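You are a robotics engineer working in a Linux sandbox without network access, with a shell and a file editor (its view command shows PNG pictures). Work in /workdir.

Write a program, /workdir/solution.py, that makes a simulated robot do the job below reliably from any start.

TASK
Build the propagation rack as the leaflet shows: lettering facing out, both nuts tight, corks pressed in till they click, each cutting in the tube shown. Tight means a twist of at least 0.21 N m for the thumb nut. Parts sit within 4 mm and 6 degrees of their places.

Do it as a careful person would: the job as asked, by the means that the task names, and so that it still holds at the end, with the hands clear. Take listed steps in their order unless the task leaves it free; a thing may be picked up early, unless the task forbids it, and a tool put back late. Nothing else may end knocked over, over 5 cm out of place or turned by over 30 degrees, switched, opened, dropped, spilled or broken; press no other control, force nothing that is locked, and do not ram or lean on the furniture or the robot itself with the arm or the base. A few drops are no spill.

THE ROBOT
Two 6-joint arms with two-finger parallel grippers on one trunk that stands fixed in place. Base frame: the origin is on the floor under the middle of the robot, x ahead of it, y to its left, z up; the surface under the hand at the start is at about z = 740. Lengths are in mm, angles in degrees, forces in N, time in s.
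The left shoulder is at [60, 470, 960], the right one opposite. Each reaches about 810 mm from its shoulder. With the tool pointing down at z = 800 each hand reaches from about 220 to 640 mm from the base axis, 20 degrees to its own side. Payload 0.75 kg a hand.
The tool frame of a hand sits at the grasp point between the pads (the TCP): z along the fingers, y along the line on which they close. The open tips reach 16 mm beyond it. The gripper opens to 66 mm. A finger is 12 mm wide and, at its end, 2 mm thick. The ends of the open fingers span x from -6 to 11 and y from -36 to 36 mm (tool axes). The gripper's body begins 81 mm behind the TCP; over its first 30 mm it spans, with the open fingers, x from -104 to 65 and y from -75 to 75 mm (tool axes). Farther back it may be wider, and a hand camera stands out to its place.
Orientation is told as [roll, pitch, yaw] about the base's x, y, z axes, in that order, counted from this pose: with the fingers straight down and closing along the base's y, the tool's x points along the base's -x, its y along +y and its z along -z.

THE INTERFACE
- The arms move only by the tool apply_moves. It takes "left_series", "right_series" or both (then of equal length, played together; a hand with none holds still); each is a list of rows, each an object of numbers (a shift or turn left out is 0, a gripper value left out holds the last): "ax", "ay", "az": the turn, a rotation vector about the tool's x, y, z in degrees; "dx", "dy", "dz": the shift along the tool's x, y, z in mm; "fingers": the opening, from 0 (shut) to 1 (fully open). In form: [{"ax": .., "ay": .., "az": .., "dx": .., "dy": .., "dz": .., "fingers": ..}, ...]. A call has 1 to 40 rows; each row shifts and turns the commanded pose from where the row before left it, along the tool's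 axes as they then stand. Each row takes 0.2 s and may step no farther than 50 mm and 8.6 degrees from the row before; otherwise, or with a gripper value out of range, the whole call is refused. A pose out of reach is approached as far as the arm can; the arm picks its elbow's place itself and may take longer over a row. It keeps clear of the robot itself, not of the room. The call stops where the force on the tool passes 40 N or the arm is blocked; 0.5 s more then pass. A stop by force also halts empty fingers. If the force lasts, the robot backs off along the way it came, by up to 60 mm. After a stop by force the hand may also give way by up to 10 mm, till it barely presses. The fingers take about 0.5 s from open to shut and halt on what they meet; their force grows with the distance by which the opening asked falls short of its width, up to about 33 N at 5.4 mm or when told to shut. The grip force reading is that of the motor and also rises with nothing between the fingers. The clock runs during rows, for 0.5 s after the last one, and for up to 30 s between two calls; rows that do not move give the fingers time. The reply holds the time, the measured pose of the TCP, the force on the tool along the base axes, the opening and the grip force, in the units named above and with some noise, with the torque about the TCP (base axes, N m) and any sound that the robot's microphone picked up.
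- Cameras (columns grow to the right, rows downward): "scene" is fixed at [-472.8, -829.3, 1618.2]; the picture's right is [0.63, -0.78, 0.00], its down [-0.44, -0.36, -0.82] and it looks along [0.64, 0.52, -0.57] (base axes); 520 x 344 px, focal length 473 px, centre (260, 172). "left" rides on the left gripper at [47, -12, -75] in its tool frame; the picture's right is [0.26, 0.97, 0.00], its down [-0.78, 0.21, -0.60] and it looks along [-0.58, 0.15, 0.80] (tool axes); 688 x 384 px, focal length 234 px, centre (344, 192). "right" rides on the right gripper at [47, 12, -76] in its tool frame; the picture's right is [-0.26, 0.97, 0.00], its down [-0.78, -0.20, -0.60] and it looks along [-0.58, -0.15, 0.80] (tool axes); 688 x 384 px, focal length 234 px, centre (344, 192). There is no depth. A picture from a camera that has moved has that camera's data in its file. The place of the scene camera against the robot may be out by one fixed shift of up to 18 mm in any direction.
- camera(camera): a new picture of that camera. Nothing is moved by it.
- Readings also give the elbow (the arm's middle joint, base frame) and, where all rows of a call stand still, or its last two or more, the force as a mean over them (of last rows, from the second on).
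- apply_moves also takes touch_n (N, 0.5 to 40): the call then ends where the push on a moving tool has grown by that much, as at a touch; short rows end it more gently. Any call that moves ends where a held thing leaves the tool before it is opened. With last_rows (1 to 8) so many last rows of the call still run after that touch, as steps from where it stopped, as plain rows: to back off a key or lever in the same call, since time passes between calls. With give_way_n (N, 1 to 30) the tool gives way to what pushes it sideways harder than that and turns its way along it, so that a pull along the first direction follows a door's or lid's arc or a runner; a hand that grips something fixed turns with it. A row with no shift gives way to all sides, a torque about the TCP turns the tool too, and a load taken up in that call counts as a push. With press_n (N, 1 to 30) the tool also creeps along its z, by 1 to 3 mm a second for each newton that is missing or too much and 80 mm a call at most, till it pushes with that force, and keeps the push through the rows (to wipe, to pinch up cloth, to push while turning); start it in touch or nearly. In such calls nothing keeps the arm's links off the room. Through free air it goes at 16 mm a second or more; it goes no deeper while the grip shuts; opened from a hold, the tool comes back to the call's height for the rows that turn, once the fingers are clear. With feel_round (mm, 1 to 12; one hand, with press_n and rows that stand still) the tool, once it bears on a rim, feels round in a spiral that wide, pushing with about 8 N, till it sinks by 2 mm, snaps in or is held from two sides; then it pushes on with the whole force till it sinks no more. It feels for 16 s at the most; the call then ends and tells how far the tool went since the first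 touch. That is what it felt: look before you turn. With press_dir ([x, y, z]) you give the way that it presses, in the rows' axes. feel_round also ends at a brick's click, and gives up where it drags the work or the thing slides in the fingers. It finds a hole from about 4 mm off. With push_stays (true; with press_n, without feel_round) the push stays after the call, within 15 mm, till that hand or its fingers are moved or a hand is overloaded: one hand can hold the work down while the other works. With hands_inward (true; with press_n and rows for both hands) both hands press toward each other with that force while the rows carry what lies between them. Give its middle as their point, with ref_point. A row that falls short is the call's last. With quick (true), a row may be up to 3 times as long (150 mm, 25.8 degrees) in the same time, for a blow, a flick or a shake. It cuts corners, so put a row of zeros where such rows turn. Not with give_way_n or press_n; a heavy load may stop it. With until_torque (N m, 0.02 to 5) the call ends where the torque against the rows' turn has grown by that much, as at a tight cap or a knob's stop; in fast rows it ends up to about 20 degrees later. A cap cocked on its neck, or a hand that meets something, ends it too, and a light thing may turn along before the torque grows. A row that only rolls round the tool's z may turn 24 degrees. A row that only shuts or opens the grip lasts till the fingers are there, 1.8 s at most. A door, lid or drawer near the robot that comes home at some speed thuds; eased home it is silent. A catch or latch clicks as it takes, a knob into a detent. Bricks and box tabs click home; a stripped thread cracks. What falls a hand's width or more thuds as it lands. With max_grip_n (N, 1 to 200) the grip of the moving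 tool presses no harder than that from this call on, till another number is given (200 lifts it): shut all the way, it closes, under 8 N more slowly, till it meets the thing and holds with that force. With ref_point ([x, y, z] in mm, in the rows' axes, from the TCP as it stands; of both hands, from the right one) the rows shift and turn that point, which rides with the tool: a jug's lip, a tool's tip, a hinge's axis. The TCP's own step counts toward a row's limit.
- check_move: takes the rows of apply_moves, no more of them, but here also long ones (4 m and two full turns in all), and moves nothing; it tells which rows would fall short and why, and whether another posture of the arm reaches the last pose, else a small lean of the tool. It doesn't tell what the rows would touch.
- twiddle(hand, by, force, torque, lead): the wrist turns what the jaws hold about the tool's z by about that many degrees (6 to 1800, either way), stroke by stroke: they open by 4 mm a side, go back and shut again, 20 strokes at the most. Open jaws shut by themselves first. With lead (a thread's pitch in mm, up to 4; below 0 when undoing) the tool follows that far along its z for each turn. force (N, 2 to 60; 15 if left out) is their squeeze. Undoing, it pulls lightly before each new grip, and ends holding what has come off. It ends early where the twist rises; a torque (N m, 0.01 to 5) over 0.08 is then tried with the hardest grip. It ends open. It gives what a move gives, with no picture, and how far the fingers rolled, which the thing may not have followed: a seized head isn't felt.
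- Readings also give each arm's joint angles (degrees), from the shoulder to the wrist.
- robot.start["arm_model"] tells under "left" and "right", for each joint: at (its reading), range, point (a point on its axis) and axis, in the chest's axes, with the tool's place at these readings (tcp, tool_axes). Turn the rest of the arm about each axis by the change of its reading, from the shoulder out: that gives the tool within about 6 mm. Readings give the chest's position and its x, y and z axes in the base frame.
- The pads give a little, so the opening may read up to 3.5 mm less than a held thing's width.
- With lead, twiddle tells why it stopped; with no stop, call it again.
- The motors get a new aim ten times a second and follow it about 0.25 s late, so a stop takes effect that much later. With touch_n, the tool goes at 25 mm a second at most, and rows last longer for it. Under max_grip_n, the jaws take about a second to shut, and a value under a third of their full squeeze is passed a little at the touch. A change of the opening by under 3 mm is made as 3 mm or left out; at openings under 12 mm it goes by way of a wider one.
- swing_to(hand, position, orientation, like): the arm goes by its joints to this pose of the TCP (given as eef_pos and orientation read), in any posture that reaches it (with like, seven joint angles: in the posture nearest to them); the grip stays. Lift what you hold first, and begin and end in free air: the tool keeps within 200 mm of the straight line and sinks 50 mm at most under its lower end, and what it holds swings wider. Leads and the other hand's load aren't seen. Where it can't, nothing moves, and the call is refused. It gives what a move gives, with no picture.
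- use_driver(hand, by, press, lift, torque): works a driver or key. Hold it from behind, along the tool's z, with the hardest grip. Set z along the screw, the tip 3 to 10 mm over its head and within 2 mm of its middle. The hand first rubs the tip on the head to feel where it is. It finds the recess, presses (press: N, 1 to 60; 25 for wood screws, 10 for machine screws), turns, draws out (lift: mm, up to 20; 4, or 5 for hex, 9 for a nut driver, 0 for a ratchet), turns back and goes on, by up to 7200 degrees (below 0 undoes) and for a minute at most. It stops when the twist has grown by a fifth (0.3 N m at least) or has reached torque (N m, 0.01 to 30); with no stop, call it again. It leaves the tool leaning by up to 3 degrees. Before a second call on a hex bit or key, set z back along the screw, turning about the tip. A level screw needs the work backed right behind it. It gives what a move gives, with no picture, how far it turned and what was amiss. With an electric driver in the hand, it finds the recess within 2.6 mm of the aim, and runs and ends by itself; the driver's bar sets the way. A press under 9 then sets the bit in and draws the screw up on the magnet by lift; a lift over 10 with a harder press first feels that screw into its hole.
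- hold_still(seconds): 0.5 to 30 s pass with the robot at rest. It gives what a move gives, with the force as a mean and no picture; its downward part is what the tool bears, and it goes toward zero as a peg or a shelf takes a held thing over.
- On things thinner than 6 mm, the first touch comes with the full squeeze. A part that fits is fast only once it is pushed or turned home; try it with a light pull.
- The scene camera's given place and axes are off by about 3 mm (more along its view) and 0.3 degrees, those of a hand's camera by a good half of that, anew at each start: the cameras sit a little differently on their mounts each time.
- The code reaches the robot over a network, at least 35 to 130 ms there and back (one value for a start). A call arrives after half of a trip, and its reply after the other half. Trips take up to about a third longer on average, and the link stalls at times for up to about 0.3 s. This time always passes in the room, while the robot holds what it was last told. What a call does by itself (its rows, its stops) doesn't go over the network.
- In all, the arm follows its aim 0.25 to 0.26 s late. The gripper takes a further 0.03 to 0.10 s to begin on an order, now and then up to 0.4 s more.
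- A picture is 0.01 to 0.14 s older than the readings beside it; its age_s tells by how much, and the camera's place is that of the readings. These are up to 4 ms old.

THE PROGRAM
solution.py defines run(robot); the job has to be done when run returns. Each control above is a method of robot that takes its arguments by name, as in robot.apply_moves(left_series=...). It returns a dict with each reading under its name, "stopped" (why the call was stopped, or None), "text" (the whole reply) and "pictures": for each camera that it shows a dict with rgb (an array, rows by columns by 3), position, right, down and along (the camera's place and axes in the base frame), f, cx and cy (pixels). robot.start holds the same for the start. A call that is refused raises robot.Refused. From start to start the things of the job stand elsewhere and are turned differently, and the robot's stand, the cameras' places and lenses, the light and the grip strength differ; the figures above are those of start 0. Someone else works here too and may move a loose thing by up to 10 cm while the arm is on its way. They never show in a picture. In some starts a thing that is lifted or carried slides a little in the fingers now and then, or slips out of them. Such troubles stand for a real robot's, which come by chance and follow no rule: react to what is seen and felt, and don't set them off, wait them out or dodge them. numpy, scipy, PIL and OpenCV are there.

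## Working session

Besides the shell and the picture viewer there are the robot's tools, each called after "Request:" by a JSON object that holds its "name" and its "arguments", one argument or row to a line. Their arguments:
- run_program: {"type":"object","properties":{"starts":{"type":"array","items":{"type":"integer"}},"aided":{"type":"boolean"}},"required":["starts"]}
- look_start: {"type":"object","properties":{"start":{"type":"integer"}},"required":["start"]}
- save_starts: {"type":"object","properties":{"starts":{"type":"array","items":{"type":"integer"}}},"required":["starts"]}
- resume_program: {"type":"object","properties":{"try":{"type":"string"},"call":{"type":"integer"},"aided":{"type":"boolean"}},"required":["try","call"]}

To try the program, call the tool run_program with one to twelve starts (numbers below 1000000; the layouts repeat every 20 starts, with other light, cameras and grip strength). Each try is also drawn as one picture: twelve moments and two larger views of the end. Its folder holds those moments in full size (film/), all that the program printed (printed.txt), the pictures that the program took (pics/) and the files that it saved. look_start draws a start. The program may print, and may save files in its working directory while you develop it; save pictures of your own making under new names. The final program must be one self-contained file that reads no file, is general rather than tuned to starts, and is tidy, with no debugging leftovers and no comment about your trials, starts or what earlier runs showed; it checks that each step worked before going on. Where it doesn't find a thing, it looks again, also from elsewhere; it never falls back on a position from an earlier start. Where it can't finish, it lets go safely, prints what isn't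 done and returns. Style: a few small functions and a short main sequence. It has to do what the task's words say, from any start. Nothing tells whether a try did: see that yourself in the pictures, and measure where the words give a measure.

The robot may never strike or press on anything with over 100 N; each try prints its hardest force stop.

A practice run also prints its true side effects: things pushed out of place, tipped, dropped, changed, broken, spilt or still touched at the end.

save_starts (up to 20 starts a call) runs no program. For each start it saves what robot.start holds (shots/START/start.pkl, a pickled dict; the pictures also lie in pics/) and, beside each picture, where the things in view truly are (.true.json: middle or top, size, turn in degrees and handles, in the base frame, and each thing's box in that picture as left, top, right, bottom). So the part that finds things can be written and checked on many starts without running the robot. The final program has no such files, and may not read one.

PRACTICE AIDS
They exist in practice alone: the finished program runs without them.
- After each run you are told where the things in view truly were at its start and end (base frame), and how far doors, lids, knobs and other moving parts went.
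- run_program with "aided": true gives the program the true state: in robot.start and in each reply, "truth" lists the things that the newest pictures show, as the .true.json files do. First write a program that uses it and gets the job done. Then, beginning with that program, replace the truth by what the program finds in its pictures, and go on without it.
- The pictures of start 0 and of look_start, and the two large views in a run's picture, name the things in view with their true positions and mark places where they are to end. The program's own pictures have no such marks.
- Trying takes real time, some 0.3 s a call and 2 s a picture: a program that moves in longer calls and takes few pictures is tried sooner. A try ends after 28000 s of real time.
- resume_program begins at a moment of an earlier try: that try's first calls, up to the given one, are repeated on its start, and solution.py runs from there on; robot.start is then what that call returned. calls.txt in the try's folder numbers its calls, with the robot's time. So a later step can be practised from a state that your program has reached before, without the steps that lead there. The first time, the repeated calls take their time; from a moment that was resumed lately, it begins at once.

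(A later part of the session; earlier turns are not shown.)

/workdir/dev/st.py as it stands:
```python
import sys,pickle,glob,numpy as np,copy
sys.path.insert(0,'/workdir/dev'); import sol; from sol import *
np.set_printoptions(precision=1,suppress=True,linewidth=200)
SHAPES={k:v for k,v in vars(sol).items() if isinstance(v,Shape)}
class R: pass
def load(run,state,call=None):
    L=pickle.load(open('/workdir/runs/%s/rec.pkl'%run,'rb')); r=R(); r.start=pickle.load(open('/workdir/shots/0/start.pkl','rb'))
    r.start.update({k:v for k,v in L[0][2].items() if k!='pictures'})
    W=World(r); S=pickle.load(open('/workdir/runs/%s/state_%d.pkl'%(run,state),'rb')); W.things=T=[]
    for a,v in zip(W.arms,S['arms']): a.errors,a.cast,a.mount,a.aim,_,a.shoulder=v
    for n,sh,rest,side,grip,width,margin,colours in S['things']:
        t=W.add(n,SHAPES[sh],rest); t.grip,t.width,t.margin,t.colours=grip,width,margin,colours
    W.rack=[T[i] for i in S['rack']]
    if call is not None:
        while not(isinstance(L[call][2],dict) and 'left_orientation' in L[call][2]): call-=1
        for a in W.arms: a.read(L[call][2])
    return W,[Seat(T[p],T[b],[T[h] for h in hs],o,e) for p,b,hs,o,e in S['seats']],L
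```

```bash
cd /workdir/dev; export OMP_NUM_THREADS=1 OPENBLAS_NUM_THREADS=1; sed -n '/^def route/,/^def view/p' ../src/45_world.py | tail -48; sed -n 1,150p ../src/20_arm.py | sed -n '/^class Arm/,$p'; python3 t_fail.py 2113 2117 2>&1 | tail; ls /tmp/fails | tail -5
```

```text
        if carries_tube and tilt(poses @ arm.held.grip).max() > 25:
            return False
        away = cdist(poses[:, :3, 3], tools[:, :3, 3])[..., None]
        return (room_for(arm, path, things) > np.minimum((end_room - 1 + growth * away).min(1), margin)).all()

    def legs(a, b):
        """The postures that lead from a to b, if they are clear; a tube is set upright again and again."""
        stops = list(np.linspace(a, b, 2 + carries_tube * int(abs(b - a).max() / 55 + 0.55)))
        for i in range(1, len(stops) - 1):
            top = arm.tool(stops[i]) @ arm.held.grip @ shift(z=100)
            stops[i] = arm.solve(frame(top[:3, 3], Z, top[:3, 0]) @ shift(z=-100) @ inv(arm.held.grip))
        return stops if np.isfinite(stops).all() and all(map(clear, stops, stops[1:])) else []

    def near(end):
        ways = RANDOM.normal([-20, 0, 100], [50, 50, 70], (30, 3)) * RANDOM.uniform(0.3, 1.3, (30, 1))
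        vias = arm.solve(np.array([shift(*way) @ tools[end] @ shift(z=-RANDOM.uniform(0, 60)) for way in ways]))
        return [ends[end]] + [via for via in vias[np.isfinite(vias[:, 0])][:14] if clear(ends[end], via)]

    if (end_room[1] <= [0, 3 - BERTH if arm.other.held else 0]).any():     # hands come close only to pass a thing on
        return []
    for margin, growth in ((24, .2), (14, .08), (6, 0), (6, 0)):
        if way := legs(*ends):
            return way[1:]
        paths = [np.array([ends[0], a, b, goal]) for a, b in itertools.product(near(0), near(1))]
        for path in sorted(paths, key=lambda path: norm(np.diff(path, axis=0), axis=1).sum())[:90]:
            if way := legs(path[1], path[2]):
                return [q for before, q in zip([ends[0], *way], [*way, goal]) if (q != before).any()]
    return []


def go(world, arm, tool, may_ask=True):
    """Moves an arm round all things; it may ask the other arm to make room."""
    goal = arm.reach(tool)
    if abs(goal - arm.q).max() > 1.5:
        way = route(arm, goal, world.but())
        if not way and not arm.other.held and may_ask:
            park(world, arm.other, False)
            way = route(arm, goal, world.but())
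        if not way:
            raise Trouble("the %s arm finds no clear way" % arm.side)
        arm.travel(*way, pace=0.6 if arm.held else 0.9)


def park(world, arm, may_ask=True):
    go(world, arm, pointing((280, np.sign(arm.shoulder[1, 3]) * 430, 1070)), may_ask)


def view(world, arm, points, eyes=(), avoid=None, distance=185, flattest=100):
class Arm:
    """One arm.  Joint angles are as read; poses are true ones, by the calibration in `errors`."""

    def __init__(self, robot, side):
        self.robot, self.side = robot, side
        self.shoulder = shift(*robot.start["chest position"]) @ shift(*robot.start["arm_model"][side]["point"][1])
        self.errors = np.zeros((3, 6))    # of the shoulder's pose, the joints and the camera's pose
        self.read(robot.start)
        self.aim = self.read_pose
        picture = robot.start["pictures"][side]
        self.mount = inv(self.read_pose) @ frame(picture["position"], picture["along"], picture["right"])
        self.mount[:3, 3] = np.multiply(CAMERA_PLACE, [1, np.sign(self.shoulder[1, 3]), 1])
        self.other = self.held = None
        self.clicks = 0

    def read(self, reply):
        turn = Rotation.from_euler("xyz", reply[self.side + "_orientation"], degrees=True).as_rotvec(degrees=True)
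        self.read_pose = nudge(np.r_[reply[self.side + "_eef_pos"], turn]) @ spin(1, 180)
        self.q, self.posture = joint_angles(inv(self.shoulder) @ self.read_pose), reply[self.side + "_joint angles"]
        self.width, self.squeeze = reply[self.side + "_gripper_width"], reply[self.side + "_gripper_force"]
        self.force = np.array(reply[self.side + "_contact_force"])

    def order(self, control, **options):
        """Calls one of the robot's controls and keeps both arms' readings up to date."""
        reply = getattr(self.robot, control)(**options)
        self.read(reply)
        self.other.read(reply)
        self.clicks += any(sound in str(reply.get("heard")) for sound in ("snap", "click"))
        return reply

    def links(self, q):
        return [self.shoulder @ nudge(self.errors[0]) @ link for link in link_poses(q + self.errors[1])]

    def tool(self, q=None):
        return self.links(self.q if q is None else q)[2]

    def camera(self, q):
        return self.tool(q) @ self.mount @ nudge(self.errors[2])

    def solve(self, tool, slack=0):
        """The joints for these tool poses; NaN where they are out of range."""
        q = joint_angles(inv(self.shoulder @ nudge(self.errors[0])) @ tool) - self.errors[1]
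        return np.where(((q > JOINT_LOW - slack) & (q < JOINT_HIGH + slack)).all(-1, keepdims=True), q, np.nan)

    def reach(self, tool):
        q = self.solve(tool, 8)
        if np.isnan(q).any():
            raise Trouble("the %s arm cannot reach there" % self.side)
        return q

    def body(self, q, width=None, load=True):
        """The spheres that stand for the arm and what it holds."""
        upper, fore, tool = self.links(q)
        parts = [(upper, UPPER_BALLS), (fore, FORE_BALLS), (tool, hand_balls(self.width if width is None else width))]
        if self.held and load:
            parts.append((tool @ self.held.grip, self.held.shape.balls()))
        return np.concatenate([carried(pose, spheres) for pose, spheres in parts], -2)

    def rows_along(self, path):
        """The rows that lead the aim through these postures; a step that is too long for one row is split."""
        rows = []
        for goal in self.shoulder @ link_poses(np.array(path))[2]:
            whole = step_between(self.aim, goal)
            for parts in range(int(max(norm(whole[:3]) / 49, norm(whole[3:]) / 8.5)) + 1, 0, -1):
                step = step_between(self.aim, goal) / parts
                rows.append(dict(zip(("dx", "dy", "dz", "ax", "ay", "az"), step.tolist())))
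                self.aim = self.aim @ nudge(step)
        return rows

    def ease_to(self, aim):
        start = joint_angles(inv(self.shoulder) @ self.aim)
        self.move(self.rows_along(np.linspace(start, aim, int(abs(aim - start).max() * 1.3) + 4)[1:]) + [{}])

    def send(self, rows, **options):
        """Plays the rows; gives the last reply.  A row that falls short counts as a stop."""
        for first in range(0, len(rows), 40):
            reply = self.order("apply_moves", **{self.side + "_series": rows[first:first + 40]}, **options)
            reply["stopped"] = reply["stopped"] or next((reply[key] for key in reply if "out of reach" in key), None)
            if reply["stopped"]:
                self.aim = self.read_pose
                break
        return reply

    def move(self, rows):
        reply = self.send(rows)
        if reply["stopped"]:
            raise Trouble("the %s arm was stopped: %s" % (self.side, reply["stopped"]))
        return reply

    def settle(self, goal):
        """Makes a small move with an aim that is given outright, since rows let the aim drift."""
        aim = goal + lead(goal, goal - self.q)
        pose = self.shoulder @ link_poses(aim)[2]
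        angles = Rotation.from_matrix((pose @ spin(1, 180))[:3, :3]).as_euler("xyz", degrees=True)
        try:
            reply = self.order("swing_to", hand=self.side, position=pose[:3, 3].tolist(), orientation=angles.tolist(),
                               like=list(self.posture))
        except self.robot.Refused:
            return self.ease_to(aim)
        self.aim = self.read_pose if reply["stopped"] else pose

    def travel(self, *goals, pace=1.0):
        """Goes straight by the joints from goal to goal, starting and ending gently."""
        rows = []
        for before, goal in zip((self.q,) + goals, goals):
            start, end = joint_angles(inv(self.shoulder) @ self.aim), goal + lead(goal, goal - before)
            for count in itertools.count(2):
                share = np.linspace(0, 1, count + 1)
2113 rail [ 214.5 -173.3  745.8] 0.0 None take 0 goal 40
2117 upright [623.7 250.4 748.3] 90.0 None take 4 goal 22
137.pkl
138.pkl
139.pkl
2113.pkl
2117.pkl
```

```bash
cd /workdir/dev; grep -n "JOINT_LOW" sol.py | head -3; cat t_fail.py; ls -t ../v | head -3
```

```text
318:JOINT_LOW = np.array([-170, -95, 30, -168, 10, -170])     # the elbow and the wrist stay bent
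399:        return np.where(((q > JOINT_LOW - slack) & (q < JOINT_HIGH + slack)).all(-1, keepdims=True), q, np.nan)
934:    near = np.minimum(q - JOINT_LOW, JOINT_HIGH - q) / [10, 8, 14, 15, 14, 15]
"""t_fail.py SEED...: draws the dry runs' failures from above."""
from st import *
def fail(seed):
    F=pickle.load(open('/tmp/fails/%s.pkl'%seed,'rb')); W,todo,L=load(F['run'],1,0); W.things=[]
    for a,q in zip(W.arms,F['q']): a.q=q
    for n,sh,pose,side,grip,width in F['things']:
        t=W.add(n,SHAPES[sh],pose); t.width=width
        if side: t.arm=W.arms[side=='right']; t.arm.held=t; t.grip=grip
    W.rack=[W.things[i] for i in F['rack']]
    return W,W.things[F['part']],F['goal'],F['lift']
if __name__=='__main__':
    ims=[]
    for seed in sys.argv[1:]:
        W,t,goal,lift=fail(seed); im=np.full((420,800,3),255,'u1')
        for o in sorted(W.but(),key=lambda o:o is t):
            p=put(o.pose,o.shape.skin); u=np.int32(np.c_[400-p[:,1]*.75,(660-p[:,0])*.75]); cv2.polylines(im,[cv2.convexHull(u)],True,(0,0,255) if o is t else (90,90,90))
        cv2.putText(im,seed,(5,20),0,.6,(0,0,0)); ims.append(im)
        print(seed,t.name,t.points().mean(0),tilt(t.pose).round(),t.arm and t.arm.side,'take',sum(map(bool,holds_at_rest(W,t))) if not t.arm else '-','goal',sum(map(bool,holds_at(W,t,goal,lift))))
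    ims+=[ims[0]*0]*(len(ims)%2); cv2.imwrite('/workdir/v/a.png',np.vstack([np.hstack(ims[i:i+2]) for i in range(0,len(ims),2)]))
a.png
b.png
g1.png
```

View /workdir/v/a.png

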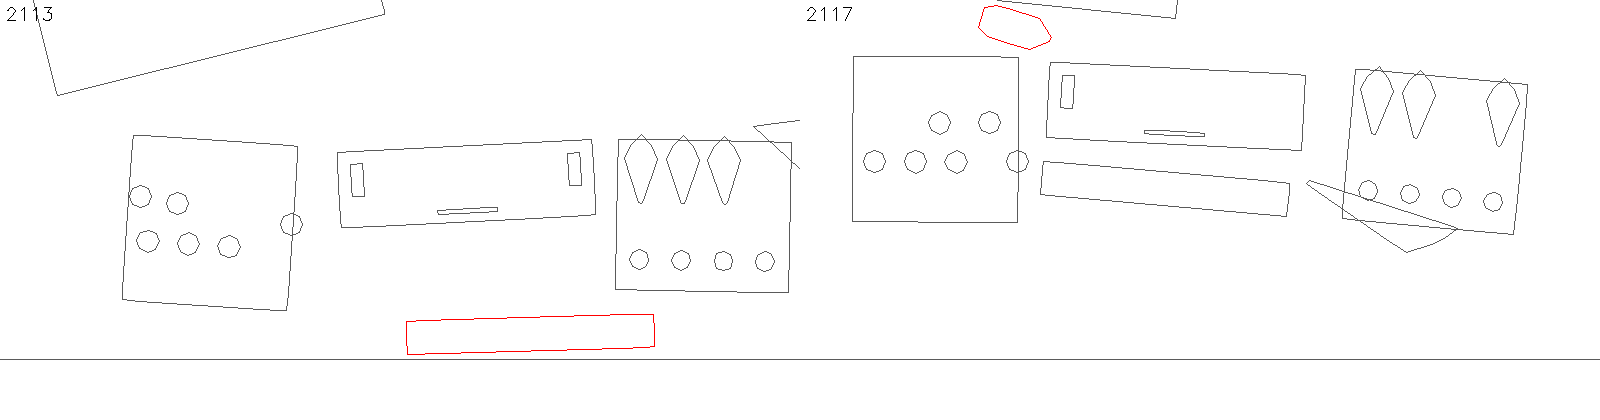

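```bash
cd /workdir; ls; wc -l src/*.py; cat src/60_plan.py
```

```text
cases
dev
keep
pics
runs
shots
solution.py
src
start0
up.py
v
   101 src/00_head.py
    91 src/10_solids.py
   120 src/15_shapes.py
   231 src/20_arm.py
   151 src/30_calib.py
   183 src/40_fit.py
   140 src/45_world.py
   232 src/50_find.py
    54 src/55_survey.py
   131 src/56_all.py
   222 src/60_plan.py
   199 src/70_handle.py
   140 src/80_build.py
    89 src/85_nuts.py
    27 src/86_corks.py
   129 src/90_main.py
  2240 total
# ---------------------------------------------------------------- choosing grips

BACK_OFF, LIFT, SLACK = 50, 60, 14     # before a grip and after it; how much wider than the thing the fingers open


class Grips:
    """The ways to hold a shape: the tool's pose in its frame, the width between the pads, and a cost."""

    def __init__(self, shape, turns, force):
        self.shape, self.turns, self.force = shape, spin(2, np.array(turns)), force
        self.poses, self.widths, self.costs = np.zeros((0, 4, 4)), np.zeros(0), np.zeros(0)

    def add(self, at, width, cost, depths, leans=range(-90, 91, 15), sides=(0, 180), lean_cost=0.5):
        """Grips on the point `at`: the pads close along y of that frame, the fingers lean from its -z."""
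        for side, lean, depth in itertools.product(sides, leans, depths):
            pose = at @ spin(2, side) @ spin(1, 180 - lean) @ shift(-2, 0, -depth)
            room = min(self.room(pose @ shift(z=-back), width + SLACK) for back in (0, 12))
            if room > 1 and self.room(pose, width + 4) > -0.5:
                extra = lean_cost * (lean / 45) ** 2 + 0.12 * (depth - depths[0]) + 1.5 * max(4 - room, 0)
                self.poses, self.widths = np.concatenate([self.poses, [pose]]), np.r_[self.widths, width]
                self.costs = np.r_[self.costs, cost + extra]
        return self

    def room(self, pose, width):
        """How far the hand, opened so wide, stays from the shape."""
        spheres = carried(pose, hand_balls(width))
        return (distances(self.shape.solids, spheres[:, :3]).min(1) - spheres[:, 3]).min()


ROUND, ALL_ROUND = range(0, 360, 15), range(-180, 180, 15)
GRIPS = {grips.shape: grips for grips in (
    Grips(PLATE, [0], 200).add(shift(0, 0, 32), 5, 0, [7])
    .add(shift(-27, 0, 31), 5, .5, [7]).add(shift(27, 0, 31), 5, .5, [7])
    .add(shift(-25, 0, 21) @ spin(0, 90), 42, 2, [11, 14], ALL_ROUND, lean_cost=0)
    .add(shift(25, 0, 21) @ spin(0, 90), 42, 2, [11, 14], ALL_ROUND, lean_cost=0),
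    Grips(UPRIGHT, [0, 180], 200).add(shift(z=48), 44, 0, [6, 11], range(-120, 121, 15), [0])
    .add(shift(z=48), 16, .2, [6], sides=[90]).add(shift(z=14), 44, 1, [6, 11], ALL_ROUND, [0], 0)
    .add(shift(z=12), 16, 1, [6], ALL_ROUND, [90], 0),
    Grips(RAIL, [0, 180], 200).add(shift(z=7), 44, 0, [11, 12.5, 14], range(-60, 61, 10), [0], 1),
    Grips(NUT, ROUND, 200).add(shift(z=11.5), 30, 0, [9, 11, 13], range(-90, 91, 10), [0], 2)
    .add(shift(z=11.5), 30, 2, [13], range(120, 241, 15), [0], 0)
    .add(shift(z=3.5), 15, 3, [15], range(105, 256, 15), [0], 0),
    Grips(STOPPER, ROUND, 20).add(shift(z=6), 30, 0, [9, 12], sides=[0], lean_cost=1)
    .add(shift(z=-5), 19, 2, [13], range(105, 256, 15), [0], 0),
    Grips(TUBE, ROUND, 20).add(shift(z=101), 25, 0, [9], sides=[0])
    .add(shift(z=55), 25, 1, [5], range(-120, 121, 15), [0], 0),
    Grips(CUTTING, [0], 8).add(shift(z=156), 6.4, 0, [8, 12, 14.5], range(-105, 106, 15), range(0, 360, 10), 0.3)
    .add(shift(z=161), 6.4, .4, [12, 14.5], range(-105, 106, 15), range(0, 360, 10), 0.3)
    .add(shift(z=105), 6.4, 1, [8, 12, 14.5], range(-135, 136, 15), ROUND, 0)
    .add(shift(z=55), 6.4, 1.5, [8, 14.5], range(-135, 136, 15), ROUND, 0))}


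def rate(arm, tools, widths, lift, things, waived=0.0, slack=SLACK):
    """What it costs to come to these tool poses with open fingers, to shut them and to rise again.
    A share of the least room that this needs may be waived."""
    ways = np.array([tools, shift(z=5) @ tools, tools @ shift(z=-18), tools @ shift(z=-BACK_OFF),
                     shift(z=lift / 2) @ tools, shift(z=lift) @ tools])
    q = arm.solve(ways, 8 * waived)
    cost = strain(q).max(0) + (tilt(tools @ spin(0, 180)) / 90) ** 2 * 0.5
    for width in np.unique(widths):
        some = np.isfinite(cost) & (widths == width)
        for way, (least, weight) in enumerate([(-1, 1), (1, 4), (2, 3), (7, 2), (2, 2), (6, 2)]):
            if some.any():
                gap = gaps(arm.body(q[way, some], min(width + slack * (way > 0), OPENING), load=False), things)
                tightness = 1 / np.maximum(gap, 1) if way else ramp(gap, 1, -1)
                cost[some] += np.where(gap > least - waived * abs(least), weight * tightness, np.inf)
                some &= np.isfinite(cost)
    return cost


RESTS = {NUT: [shift(z=0)], STOPPER: [shift(z=10.3)], RAIL: [shift()],
         UPRIGHT: [shift(z=8) @ spin(1, 90) @ shift(z=-30), shift(z=15)]}     # how a thing may be put down on the table


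def front_of(world):
    """Nearer to the robot than this, a thing that slips may fall off the table."""
    return max(world.rack[0].pose[0, 3] - 190, 240)


def stopovers(shape, in_air, count, front):
    """Random poses that both arms may reach, in the air or on the table."""
    poses = spin(2, RANDOM.uniform(0, 360, count))
    if not in_air:
        poses = poses @ RANDOM.choice(RESTS[shape], count) @ RANDOM.choice(GRIPS[shape].turns, count)
        poses[:, :3, 3] += RANDOM.uniform([front, -220, TABLE], [520, 220, TABLE], (count, 3))
        return poses
    if shape is not TUBE:
        leans = np.degrees(np.arccos(RANDOM.uniform(-1, 1, count)))
        poses = poses @ spin(0, leans) @ spin(2, RANDOM.uniform(0, 360, count))
    poses[:, :3, 3] = RANDOM.uniform([front + 20, -90, 860], [front + 180, 90, 1000], (count, 3))
    return poses @ shift(*-shape.skin.mean(0))


class Hold:
    """A way for an arm to hold a thing; `tool` is the tool's pose in the thing's frame."""

    def __init__(self, arm, tool, width, cost=0.0, slack=SLACK):
        self.arm, self.tool, self.width, self.cost, self.slack = arm, tool, width, cost, slack


def holds_at(world, thing, pose, lift, waived=0.0, slack=SLACK):
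    """For each arm and grip, turned about the thing as suits it best: the Hold on a thing at this pose, or None."""
    grips, holds = GRIPS[thing.shape], []
    tools = (pose @ grips.turns[:, None] @ grips.poses).reshape(-1, 4, 4)
    widths = np.tile(grips.widths, len(grips.turns))
    for arm in world.arms:
        costs = rate(arm, tools, widths, lift, world.but(thing), waived, slack).reshape(len(grips.turns), -1)
        best = zip(grips.turns[costs.argmin(0)] @ grips.poses, grips.widths, costs.min(0) + grips.costs / 2)
        holds += [Hold(arm, tool, width, cost, slack) if cost < np.inf else None for tool, width, cost in best]
    return holds


def holds_at_rest(world, thing):
    """The Holds on a thing where it is; in a narrow place the fingers open less and may brush what is there."""
    for waived, slack in ((0, SLACK), (0.7, 8), (1.3, 5.5)):
        holds = holds_at(world, thing, thing.pose, LIFT, waived, slack)
        if any(holds):
            break
    return holds


def cost_to_take(world, thing, pose):
    return min([hold.cost for hold in holds_at(world, thing, pose, LIFT) if hold], default=np.inf)


def drawn(holds, count, turns):
    """Random picks of these holds, the cheaper ones more often, each turned at random about the thing's axis."""
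    chance = np.exp(-np.array([hold.cost for hold in holds]) / 2)
    return [Hold(hold.arm, turn @ hold.tool, hold.width, hold.cost, hold.slack)
            for hold, turn in zip(RANDOM.choice(holds, count, p=chance / chance.sum()), RANDOM.choice(turns, count))]


def crowding(bodies):
    """What it costs that two hands come so near in a handover; each body is given at its grip and drawn back."""
    gap = min(ball_gaps(bodies[0], bodies[1][0]).min(), ball_gaps(bodies[1], bodies[0][0]).min())
    return 25 / gap if gap > 9 else np.inf


def relays(world, thing, firsts, seconds, in_air):
    """Stopovers where the thing can change from one of the first holds to one of the second, the best first:
    the cost, the first hold, the thing's pose there and the second hold."""
    things, back = world.but(thing), np.array([shift(z=-z) for z in (0, 20, BACK_OFF)])
    pairs = list(zip(drawn(firsts, 700, [shift()]), drawn(seconds, 700, GRIPS[thing.shape].turns)))
    costs = np.array([first.cost + second.cost for first, second in pairs])
    if in_air:
        costs += [crowding([carried(hold.tool @ back, hand_balls(hold.width + SLACK)) for hold in pair])
                  for pair in pairs]
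    if np.isinf(costs).all():
        return
    picks = RANDOM.choice(np.flatnonzero(np.isfinite(costs)), 25000)
    poses = stopovers(thing.shape, in_air, len(picks), front_of(world))
    costs = costs[picks] + 2 * ramp(poses[:, 0, 3] - front_of(world), 90, 0)
    tools = poses @ np.array([[hold.tool for hold in side] for side in zip(*pairs)])[:, picks]
    widths = np.array([[hold.width for hold in side] for side in zip(*pairs)])[:, picks]
    rough = costs + sum(strain(hold.arm.solve(tool)) for hold, tool in zip(pairs[0], tools))
    rough[put(tools, HAND_BALLS[:, :3])[..., 2].min((0, 2)) < TABLE + 22] = np.inf
    top = np.argsort(rough)[:min(500, np.isfinite(rough).sum())]
    if not len(top):
        return
    room = [gaps(carried(shift(z=up) @ poses[top], thing.shape.balls()), things) for up in (10, 40)]
    cost = costs[top] + np.where((room[0] > (29 if in_air else 9)) & (room[1] > 20), 0, np.inf)
    for hold, tool, width in zip(pairs[0], tools, widths):
        cost += rate(hold.arm, tool[top], width[top], 0 if in_air else LIFT, things)
    for total, i in sorted(zip(cost, top))[:min(150, np.isfinite(cost).sum())]:
        pair = pairs[picks[i]]
        bodies = [hold.arm.body(hold.arm.solve(poses[i] @ hold.tool @ back), hold.width + SLACK, load=False)
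                  for hold in pair]
        if not in_air or np.isfinite(crowding(bodies)):
            yield total, pair[0], poses[i], pair[1]


def best_relays(world, thing, firsts, seconds, count=1):
    ways = []
    for giver, taker, in_air in itertools.product(world.arms, world.arms, (False, True)):
        sides = [[hold for hold in holds if hold and hold.arm is arm]
                 for arm, holds in ((giver, firsts), (taker, seconds))]
        if all(sides) and (giver is not taker if in_air else thing.shape in RESTS):
            ways += itertools.islice(relays(world, thing, *sides, in_air), count)
    return sorted(ways, key=lambda way: way[0])


def middle_holds(world, thing, lasts):
    """Holds from which the thing can be changed to one of the last ones."""
    grips = GRIPS[thing.shape]
    holds = [Hold(arm, tool, width) for arm in world.arms for tool, width in zip(grips.poses, grips.widths)]
    ways = best_relays(world, thing, holds, lasts, 150)
    return [Hold(hold.arm, hold.tool, hold.width, cost) for cost, hold, _, _ in ways]


def goal_for_hold(world, thing, goal, lift):
    """The goal, turned as suits the hand that holds the thing, and the cost of that.
    A grip is never quite as planned, so a little less room will do."""
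    arm, poses = thing.arm, goal @ GRIPS[thing.shape].turns
    tools = poses @ inv(thing.grip)
    costs = rate(arm, tools, np.full(len(poses), thing.width), lift, world.but(thing), 0.45)
    for i in np.argsort(costs)[:np.isfinite(costs).sum()]:
        if route(arm, arm.reach(shift(z=lift) @ tools[i]), world.but()):
            return poses[i], costs[i]
    return goal, np.inf


def plan(world, thing, goal, lift, regrip=False):
    """How to get a thing to its goal: the first hold and, if it has to change, the stopover and second hold."""
    if thing.arm:
        firsts = [Hold(thing.arm, inv(thing.grip), thing.width)]
        cost, first = np.inf if regrip else goal_for_hold(world, thing, goal, lift)[1] / 4, firsts[0]
    if not thing.arm or cost > 6:
        lasts = holds_at(world, thing, goal, lift)
    if not thing.arm:
        firsts = holds_at_rest(world, thing)
        cost, first = min(((a.cost + b.cost, a) for a, b in zip(firsts, lasts) if a and b),
                          key=lambda way: way[0], default=(np.inf, None))
    ways = best_relays(world, thing, firsts, lasts) if cost > 6 else []
    if cost > 12 and not ways:
        ways = best_relays(world, thing, firsts, middle_holds(world, thing, lasts))
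        note("  two relays")
    note("  plan", thing.name, cost, ways[0][0] if ways else np.inf)
    if ways and ways[0][0] + 1 < cost:
        return ways[0][1:]
    if cost == np.inf:
        raise Trouble("no grip brings the %s to its place" % thing.name)
    return first, None, None
```

```bash
cd /workdir; cat src/70_handle.py
```

```text
# ---------------------------------------------------------------- taking and putting

SLIPS = np.array([*spin(1, np.array([0, 18, -18, 36, -36, 54, -54])), shift(z=9), shift(z=18),
                  *[shift(x) for x in (9, -9, 18, -18)]])     # how a thing may swing or slide between the pads


class Lost(Trouble):
    """A thing is not where it was thought to be."""

    def __init__(self, thing):
        super().__init__("the %s is not where it was" % thing.name)
        self.thing = thing


def confirm(world, thing, shots):
    """Corrects a thing's pose from new pictures, of which the last one has to show it."""
    expected, tries = thing.pose, []
    plumb = [(squared(expected, thing.shape), 0.8)] if thing.shape in (NUT, STOPPER) and 2 < tilt(expected) < 20 else []
    for thing.pose, loose in plumb + [(expected, 0.8), (expected, 2.0)]:
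        match = fit_together(world, shots[-1].arm, [([thing], *play_of(thing.shape, thing.pose, loose))], shots)[0]
        tries.append((min(match, evidence(world, thing, shots[-1:]) + 0.1), thing.pose))
        if tries[-1][0] > CLEARLY:
            break
    match, thing.pose = max(tries, key=lambda found: found[0])
    if match < 0:
        snap("lost_" + thing.name, shots, world.but(), thing.points().mean(0), 70)
        thing.pose = expected
        raise Lost(thing)


def holding(arm, width):
    return max(width - 5, 1.2) < arm.width < width + 3 and arm.squeeze > 2


def check_hold(thing):
    if not holding(thing.arm, thing.width):
        raise Lost(thing)


def take(world, thing, hold):
    """Takes a thing from where it rests, or from the other hand."""
    arm, giver = hold.arm, thing.arm
    if not giver:
        park(world, arm.other)
    ready = hold.tool @ shift(z=-BACK_OFF)
    shots = view(world, arm, thing.points(), [(thing.pose @ ready @ arm.mount)[:3, 3]])
    if giver:
        see_in_hand(world, thing, [Shot(giver), *shots])
    arm.open_to(hold.width + hold.slack)
    go(world, arm, thing.pose @ ready)
    shots.append(Shot(arm))
    confirm(world, thing, shots)
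    tool, roll = thing.pose @ hold.tool, roll_of(thing, shots) if thing.shape is CUTTING else 0
    note("take", thing.name, arm.side, "lean", tilt(tool @ spin(0, 180)), "width", hold.width, "roll", roll)
    snap("take_" + thing.name, shots, world.but(), put(tool, [0, 0, 10]), 45)
    if thing.shape is CUTTING:      # a finger that comes down on it would crush it
        Approach(arm, tool, tool[:3, 2]).through(32, 22, 16, 12, 9, 6, 4, 2, 0, force=5.5)
    else:
        Approach(arm, tool, tool[:3, 2]).through(32, 20, 10, 4, 0)
    arm.shut(GRIPS[thing.shape].force)
    miss = step_between(tool, arm.tool())
    note("  shut", miss, arm.width)
    if not holding(arm, hold.width):
        back_off(arm, hold.width)
        raise Lost(thing)
    old_width, arm.held, thing.arm, thing.width = thing.width, thing, arm, hold.width
    thing.grip = shift(-miss[0], 0, -miss[2]) @ inv(hold.tool) @ spin(2, roll)
    if giver:
        giver.held = None
        back_off(giver, old_width)
        park(world, giver)
    else:
        arm.glide(shift(z=LIFT) @ arm.tool(), 5)
    check_hold(thing)


def back_off(arm, width):
    arm.open_to(width + SLACK)
    arm.glide(arm.tool() @ shift(z=-BACK_OFF))


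def let_go(thing, rest=None):
    arm, thing.rest = thing.arm, thing.pose if rest is None else rest
    thing.arm = arm.held = None
    back_off(arm, thing.width)


def see_in_hand(world, thing, shots, plays=()):
    """Measures how the thing sits between the fingers, along with these plays; gives their matches."""
    check_hold(thing)
    pads = thing.arm.tool() @ shift(2, 0, 8)
    plays = [*plays, ([thing], pads, [1.5, 1, 1.5, .7, 2, .7])]
    matches = fit_together(world, thing.arm, plays, shots)
    poses = list(pads @ SLIPS @ inv(pads) @ thing.pose) + [flipped(thing.pose, 30)] * (thing.shape is UPRIGHT)
    for pose in poses:
        slid = Fit(thing.shape, pose, shots, [4, 1, 4, 1, 8, 1], world.but(thing), pads)
        note("  slid?", slid.step, slid.match)
        if slid.match - ENOUGH[thing.shape] > max(matches[-1] + (0.05 if pose is poses[0] else 0.1), 0):
            thing.pose = slid.pose
            matches = fit_together(world, thing.arm, plays, shots)
        if matches[-1] > {UPRIGHT: 0.3, PLATE: 0.2, STOPPER: -0.05}.get(thing.shape, 0.08):
            break
    slip = step_between(pads, thing.pose @ inv(poses[0]) @ pads)
    if norm(slip[:3]) > 8 or norm(slip[3:]) > 14:
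        raise Trouble("the %s has slid in the fingers" % thing.name)
    thing.pose = by_band(world, thing, thing.pose, shots)
    return matches


def put_down(world, thing, pose):
    arm = thing.arm
    park(world, arm.other)
    go(world, arm, shift(z=30) @ pose @ inv(thing.grip))
    see_in_hand(world, thing, [Shot(arm)])
    Approach(arm, pose @ inv(thing.grip), -Z).through(16, 8, 3, -2)
    note("  down", step_between(pose, thing.pose))
    let_go(thing)


def lay_aside(world, thing):
    """Puts a thing down on a free spot of the table, as flat as it can; a tube stays upright."""
    count, tips = 3000, put(inv(thing.grip), [0, 0, 19])
    poses = stopovers(thing.shape, True, count, front_of(world) + 40)
    poses[:, 1, 3] += RANDOM.uniform(-330, 330, count)
    poses[:, 2, 3] += TABLE + 1 - put(poses, np.vstack([thing.shape.skin, tips]))[..., 2].min(1)
    cost = rate(thing.arm, poses @ inv(thing.grip), np.full(count, thing.width), LIFT, world.but(thing))
    room = gaps(carried(shift(z=12) @ poses, thing.shape.balls()), world.but(thing))
    put_down(world, thing, poses[(cost + put(poses, thing.shape.skin)[..., 2].mean(1) + 99 * (room < 10)).argmin()])


def rake_starts(thing):
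    """Where the fingertips may be set down: behind a thing or in the rail's holes, with x away from the thing."""
    shape = thing.shape
    middle = thing.pose @ (shift(z=100) @ spin(1, 90) if shape is CUTTING else shift(*shape.skin.mean(0)))
    for side in (90, -90) if shape in (CUTTING, RAIL) else range(0, 360, 30):
        behind = frame([*middle[:2, 3], TABLE], Z, middle[:3, 0]) @ spin(2, side)
        edge = put(inv(behind) @ thing.pose, shape.skin)[:, 0].max()
        yield behind @ shift({CUTTING: 17, RAIL: -4}.get(shape, edge + 7))


def rakes(world, thing, opening):
    """The ways to draw a lying thing along: their cost, the arm, the tool's path and where the thing ends."""
    things, skews = world.but(thing), (0, 40, -40) if thing.shape in (RAIL, PLATE, UPRIGHT) else (0,)
    for start, skew, length in itertools.product(rake_starts(thing), skews, (60, 85, 110, 150)):
        way = (start @ spin(2, 180 + skew))[:3, 0]
        moves = np.array([shift(*part * way) for part in np.linspace(0, length, 9)])
        ends = shift(*-10 * way) @ moves[2:] @ thing.pose
        if (ends[-1, 0, 3] < min(front_of(world), thing.pose[0, 3])
                or gaps(carried(shift(z=5) @ ends, thing.shape.balls()), things).min() < -1):
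            continue
        cost = cost_to_take(world, thing, ends[-1]) + (length + abs(skew)) / 500
        for arm, lean in itertools.product(world.arms, (0, 25, 35, 42, 49, 56)):
            tools = moves @ start @ spin(1, 180 - lean * np.linspace(1, 0.5, 9)) @ shift(-7, 0, -17)
            if thing.shape is RAIL or gaps(carried(shift(z=2) @ tools[0], hand_balls(opening)), [thing]) > 0:
                effort = rate(arm, shift(z=2) @ tools, np.full(9, opening - SLACK), 0, things, 1.0).max() / 4
                yield cost + effort, arm, tools, ends[-1]


def rake(world, thing):
    """Draws a lying thing with the fingertips to where it is easier to get at, if there is need."""
    now, opening = cost_to_take(world, thing, thing.pose), {CUTTING: 50, RAIL: 56}.get(thing.shape, 20)
    needed = now > 4 if thing.shape in (CUTTING, RAIL) else not any(holds_at_rest(world, thing))
    ways = rakes(world, thing, opening) if needed else ()
    cost, arm, tools, end = min(ways, key=lambda way: way[0], default=[np.inf] * 4)
    note("  rake", now, cost)
    if cost < now:
        park(world, arm.other)
        arm.open_to(opening)
        go(world, arm, tools[0] @ shift(z=-BACK_OFF))
        confirm(world, thing, [Shot(arm)])
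        way = Approach(arm, tools[0], tools[0, :3, 2], (7, 0, 17))
        way.through(32, 22, 15, 9, 4, 0, -3)
        snap("rake_" + thing.name, [Shot(arm)], world.but(), tools[0, :3, 3], 60)
        arm.move(arm.rows_along([way.aim_for(*shift(z=-3) @ pair) for pair in zip(tools[1:], tools)]) + [{}])
        note("  raked", step_between(tools[-1], arm.tool()), arm.force)
        arm.glide(arm.tool() @ shift(z=-BACK_OFF))
        thing.pose = end
        raise Lost(thing)


def fetch(world, thing, goal, lift, regrip):
    """Gets the thing into a hand that can bring it to the goal; with `regrip`, by another grip than it has."""
    if thing.arm:
        park(world, thing.arm.other)
    elif thing.points()[:, 2].mean() < TABLE + 16:
        rake(world, thing)
    for turn in range(4):
        first, stop, second = plan(world, thing, goal, lift, regrip and turn == 0)
        if not thing.arm:
            take(world, thing, first)
        if second is None:
            return
        if put(stop, thing.shape.skin)[:, 2].min() < TABLE + 5:
            put_down(world, thing, stop)
        else:
            go(world, thing.arm, stop @ first.tool)
            check_hold(thing)
            take(world, thing, second)
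    raise Trouble("no grip brings the %s to its place" % thing.name)
```

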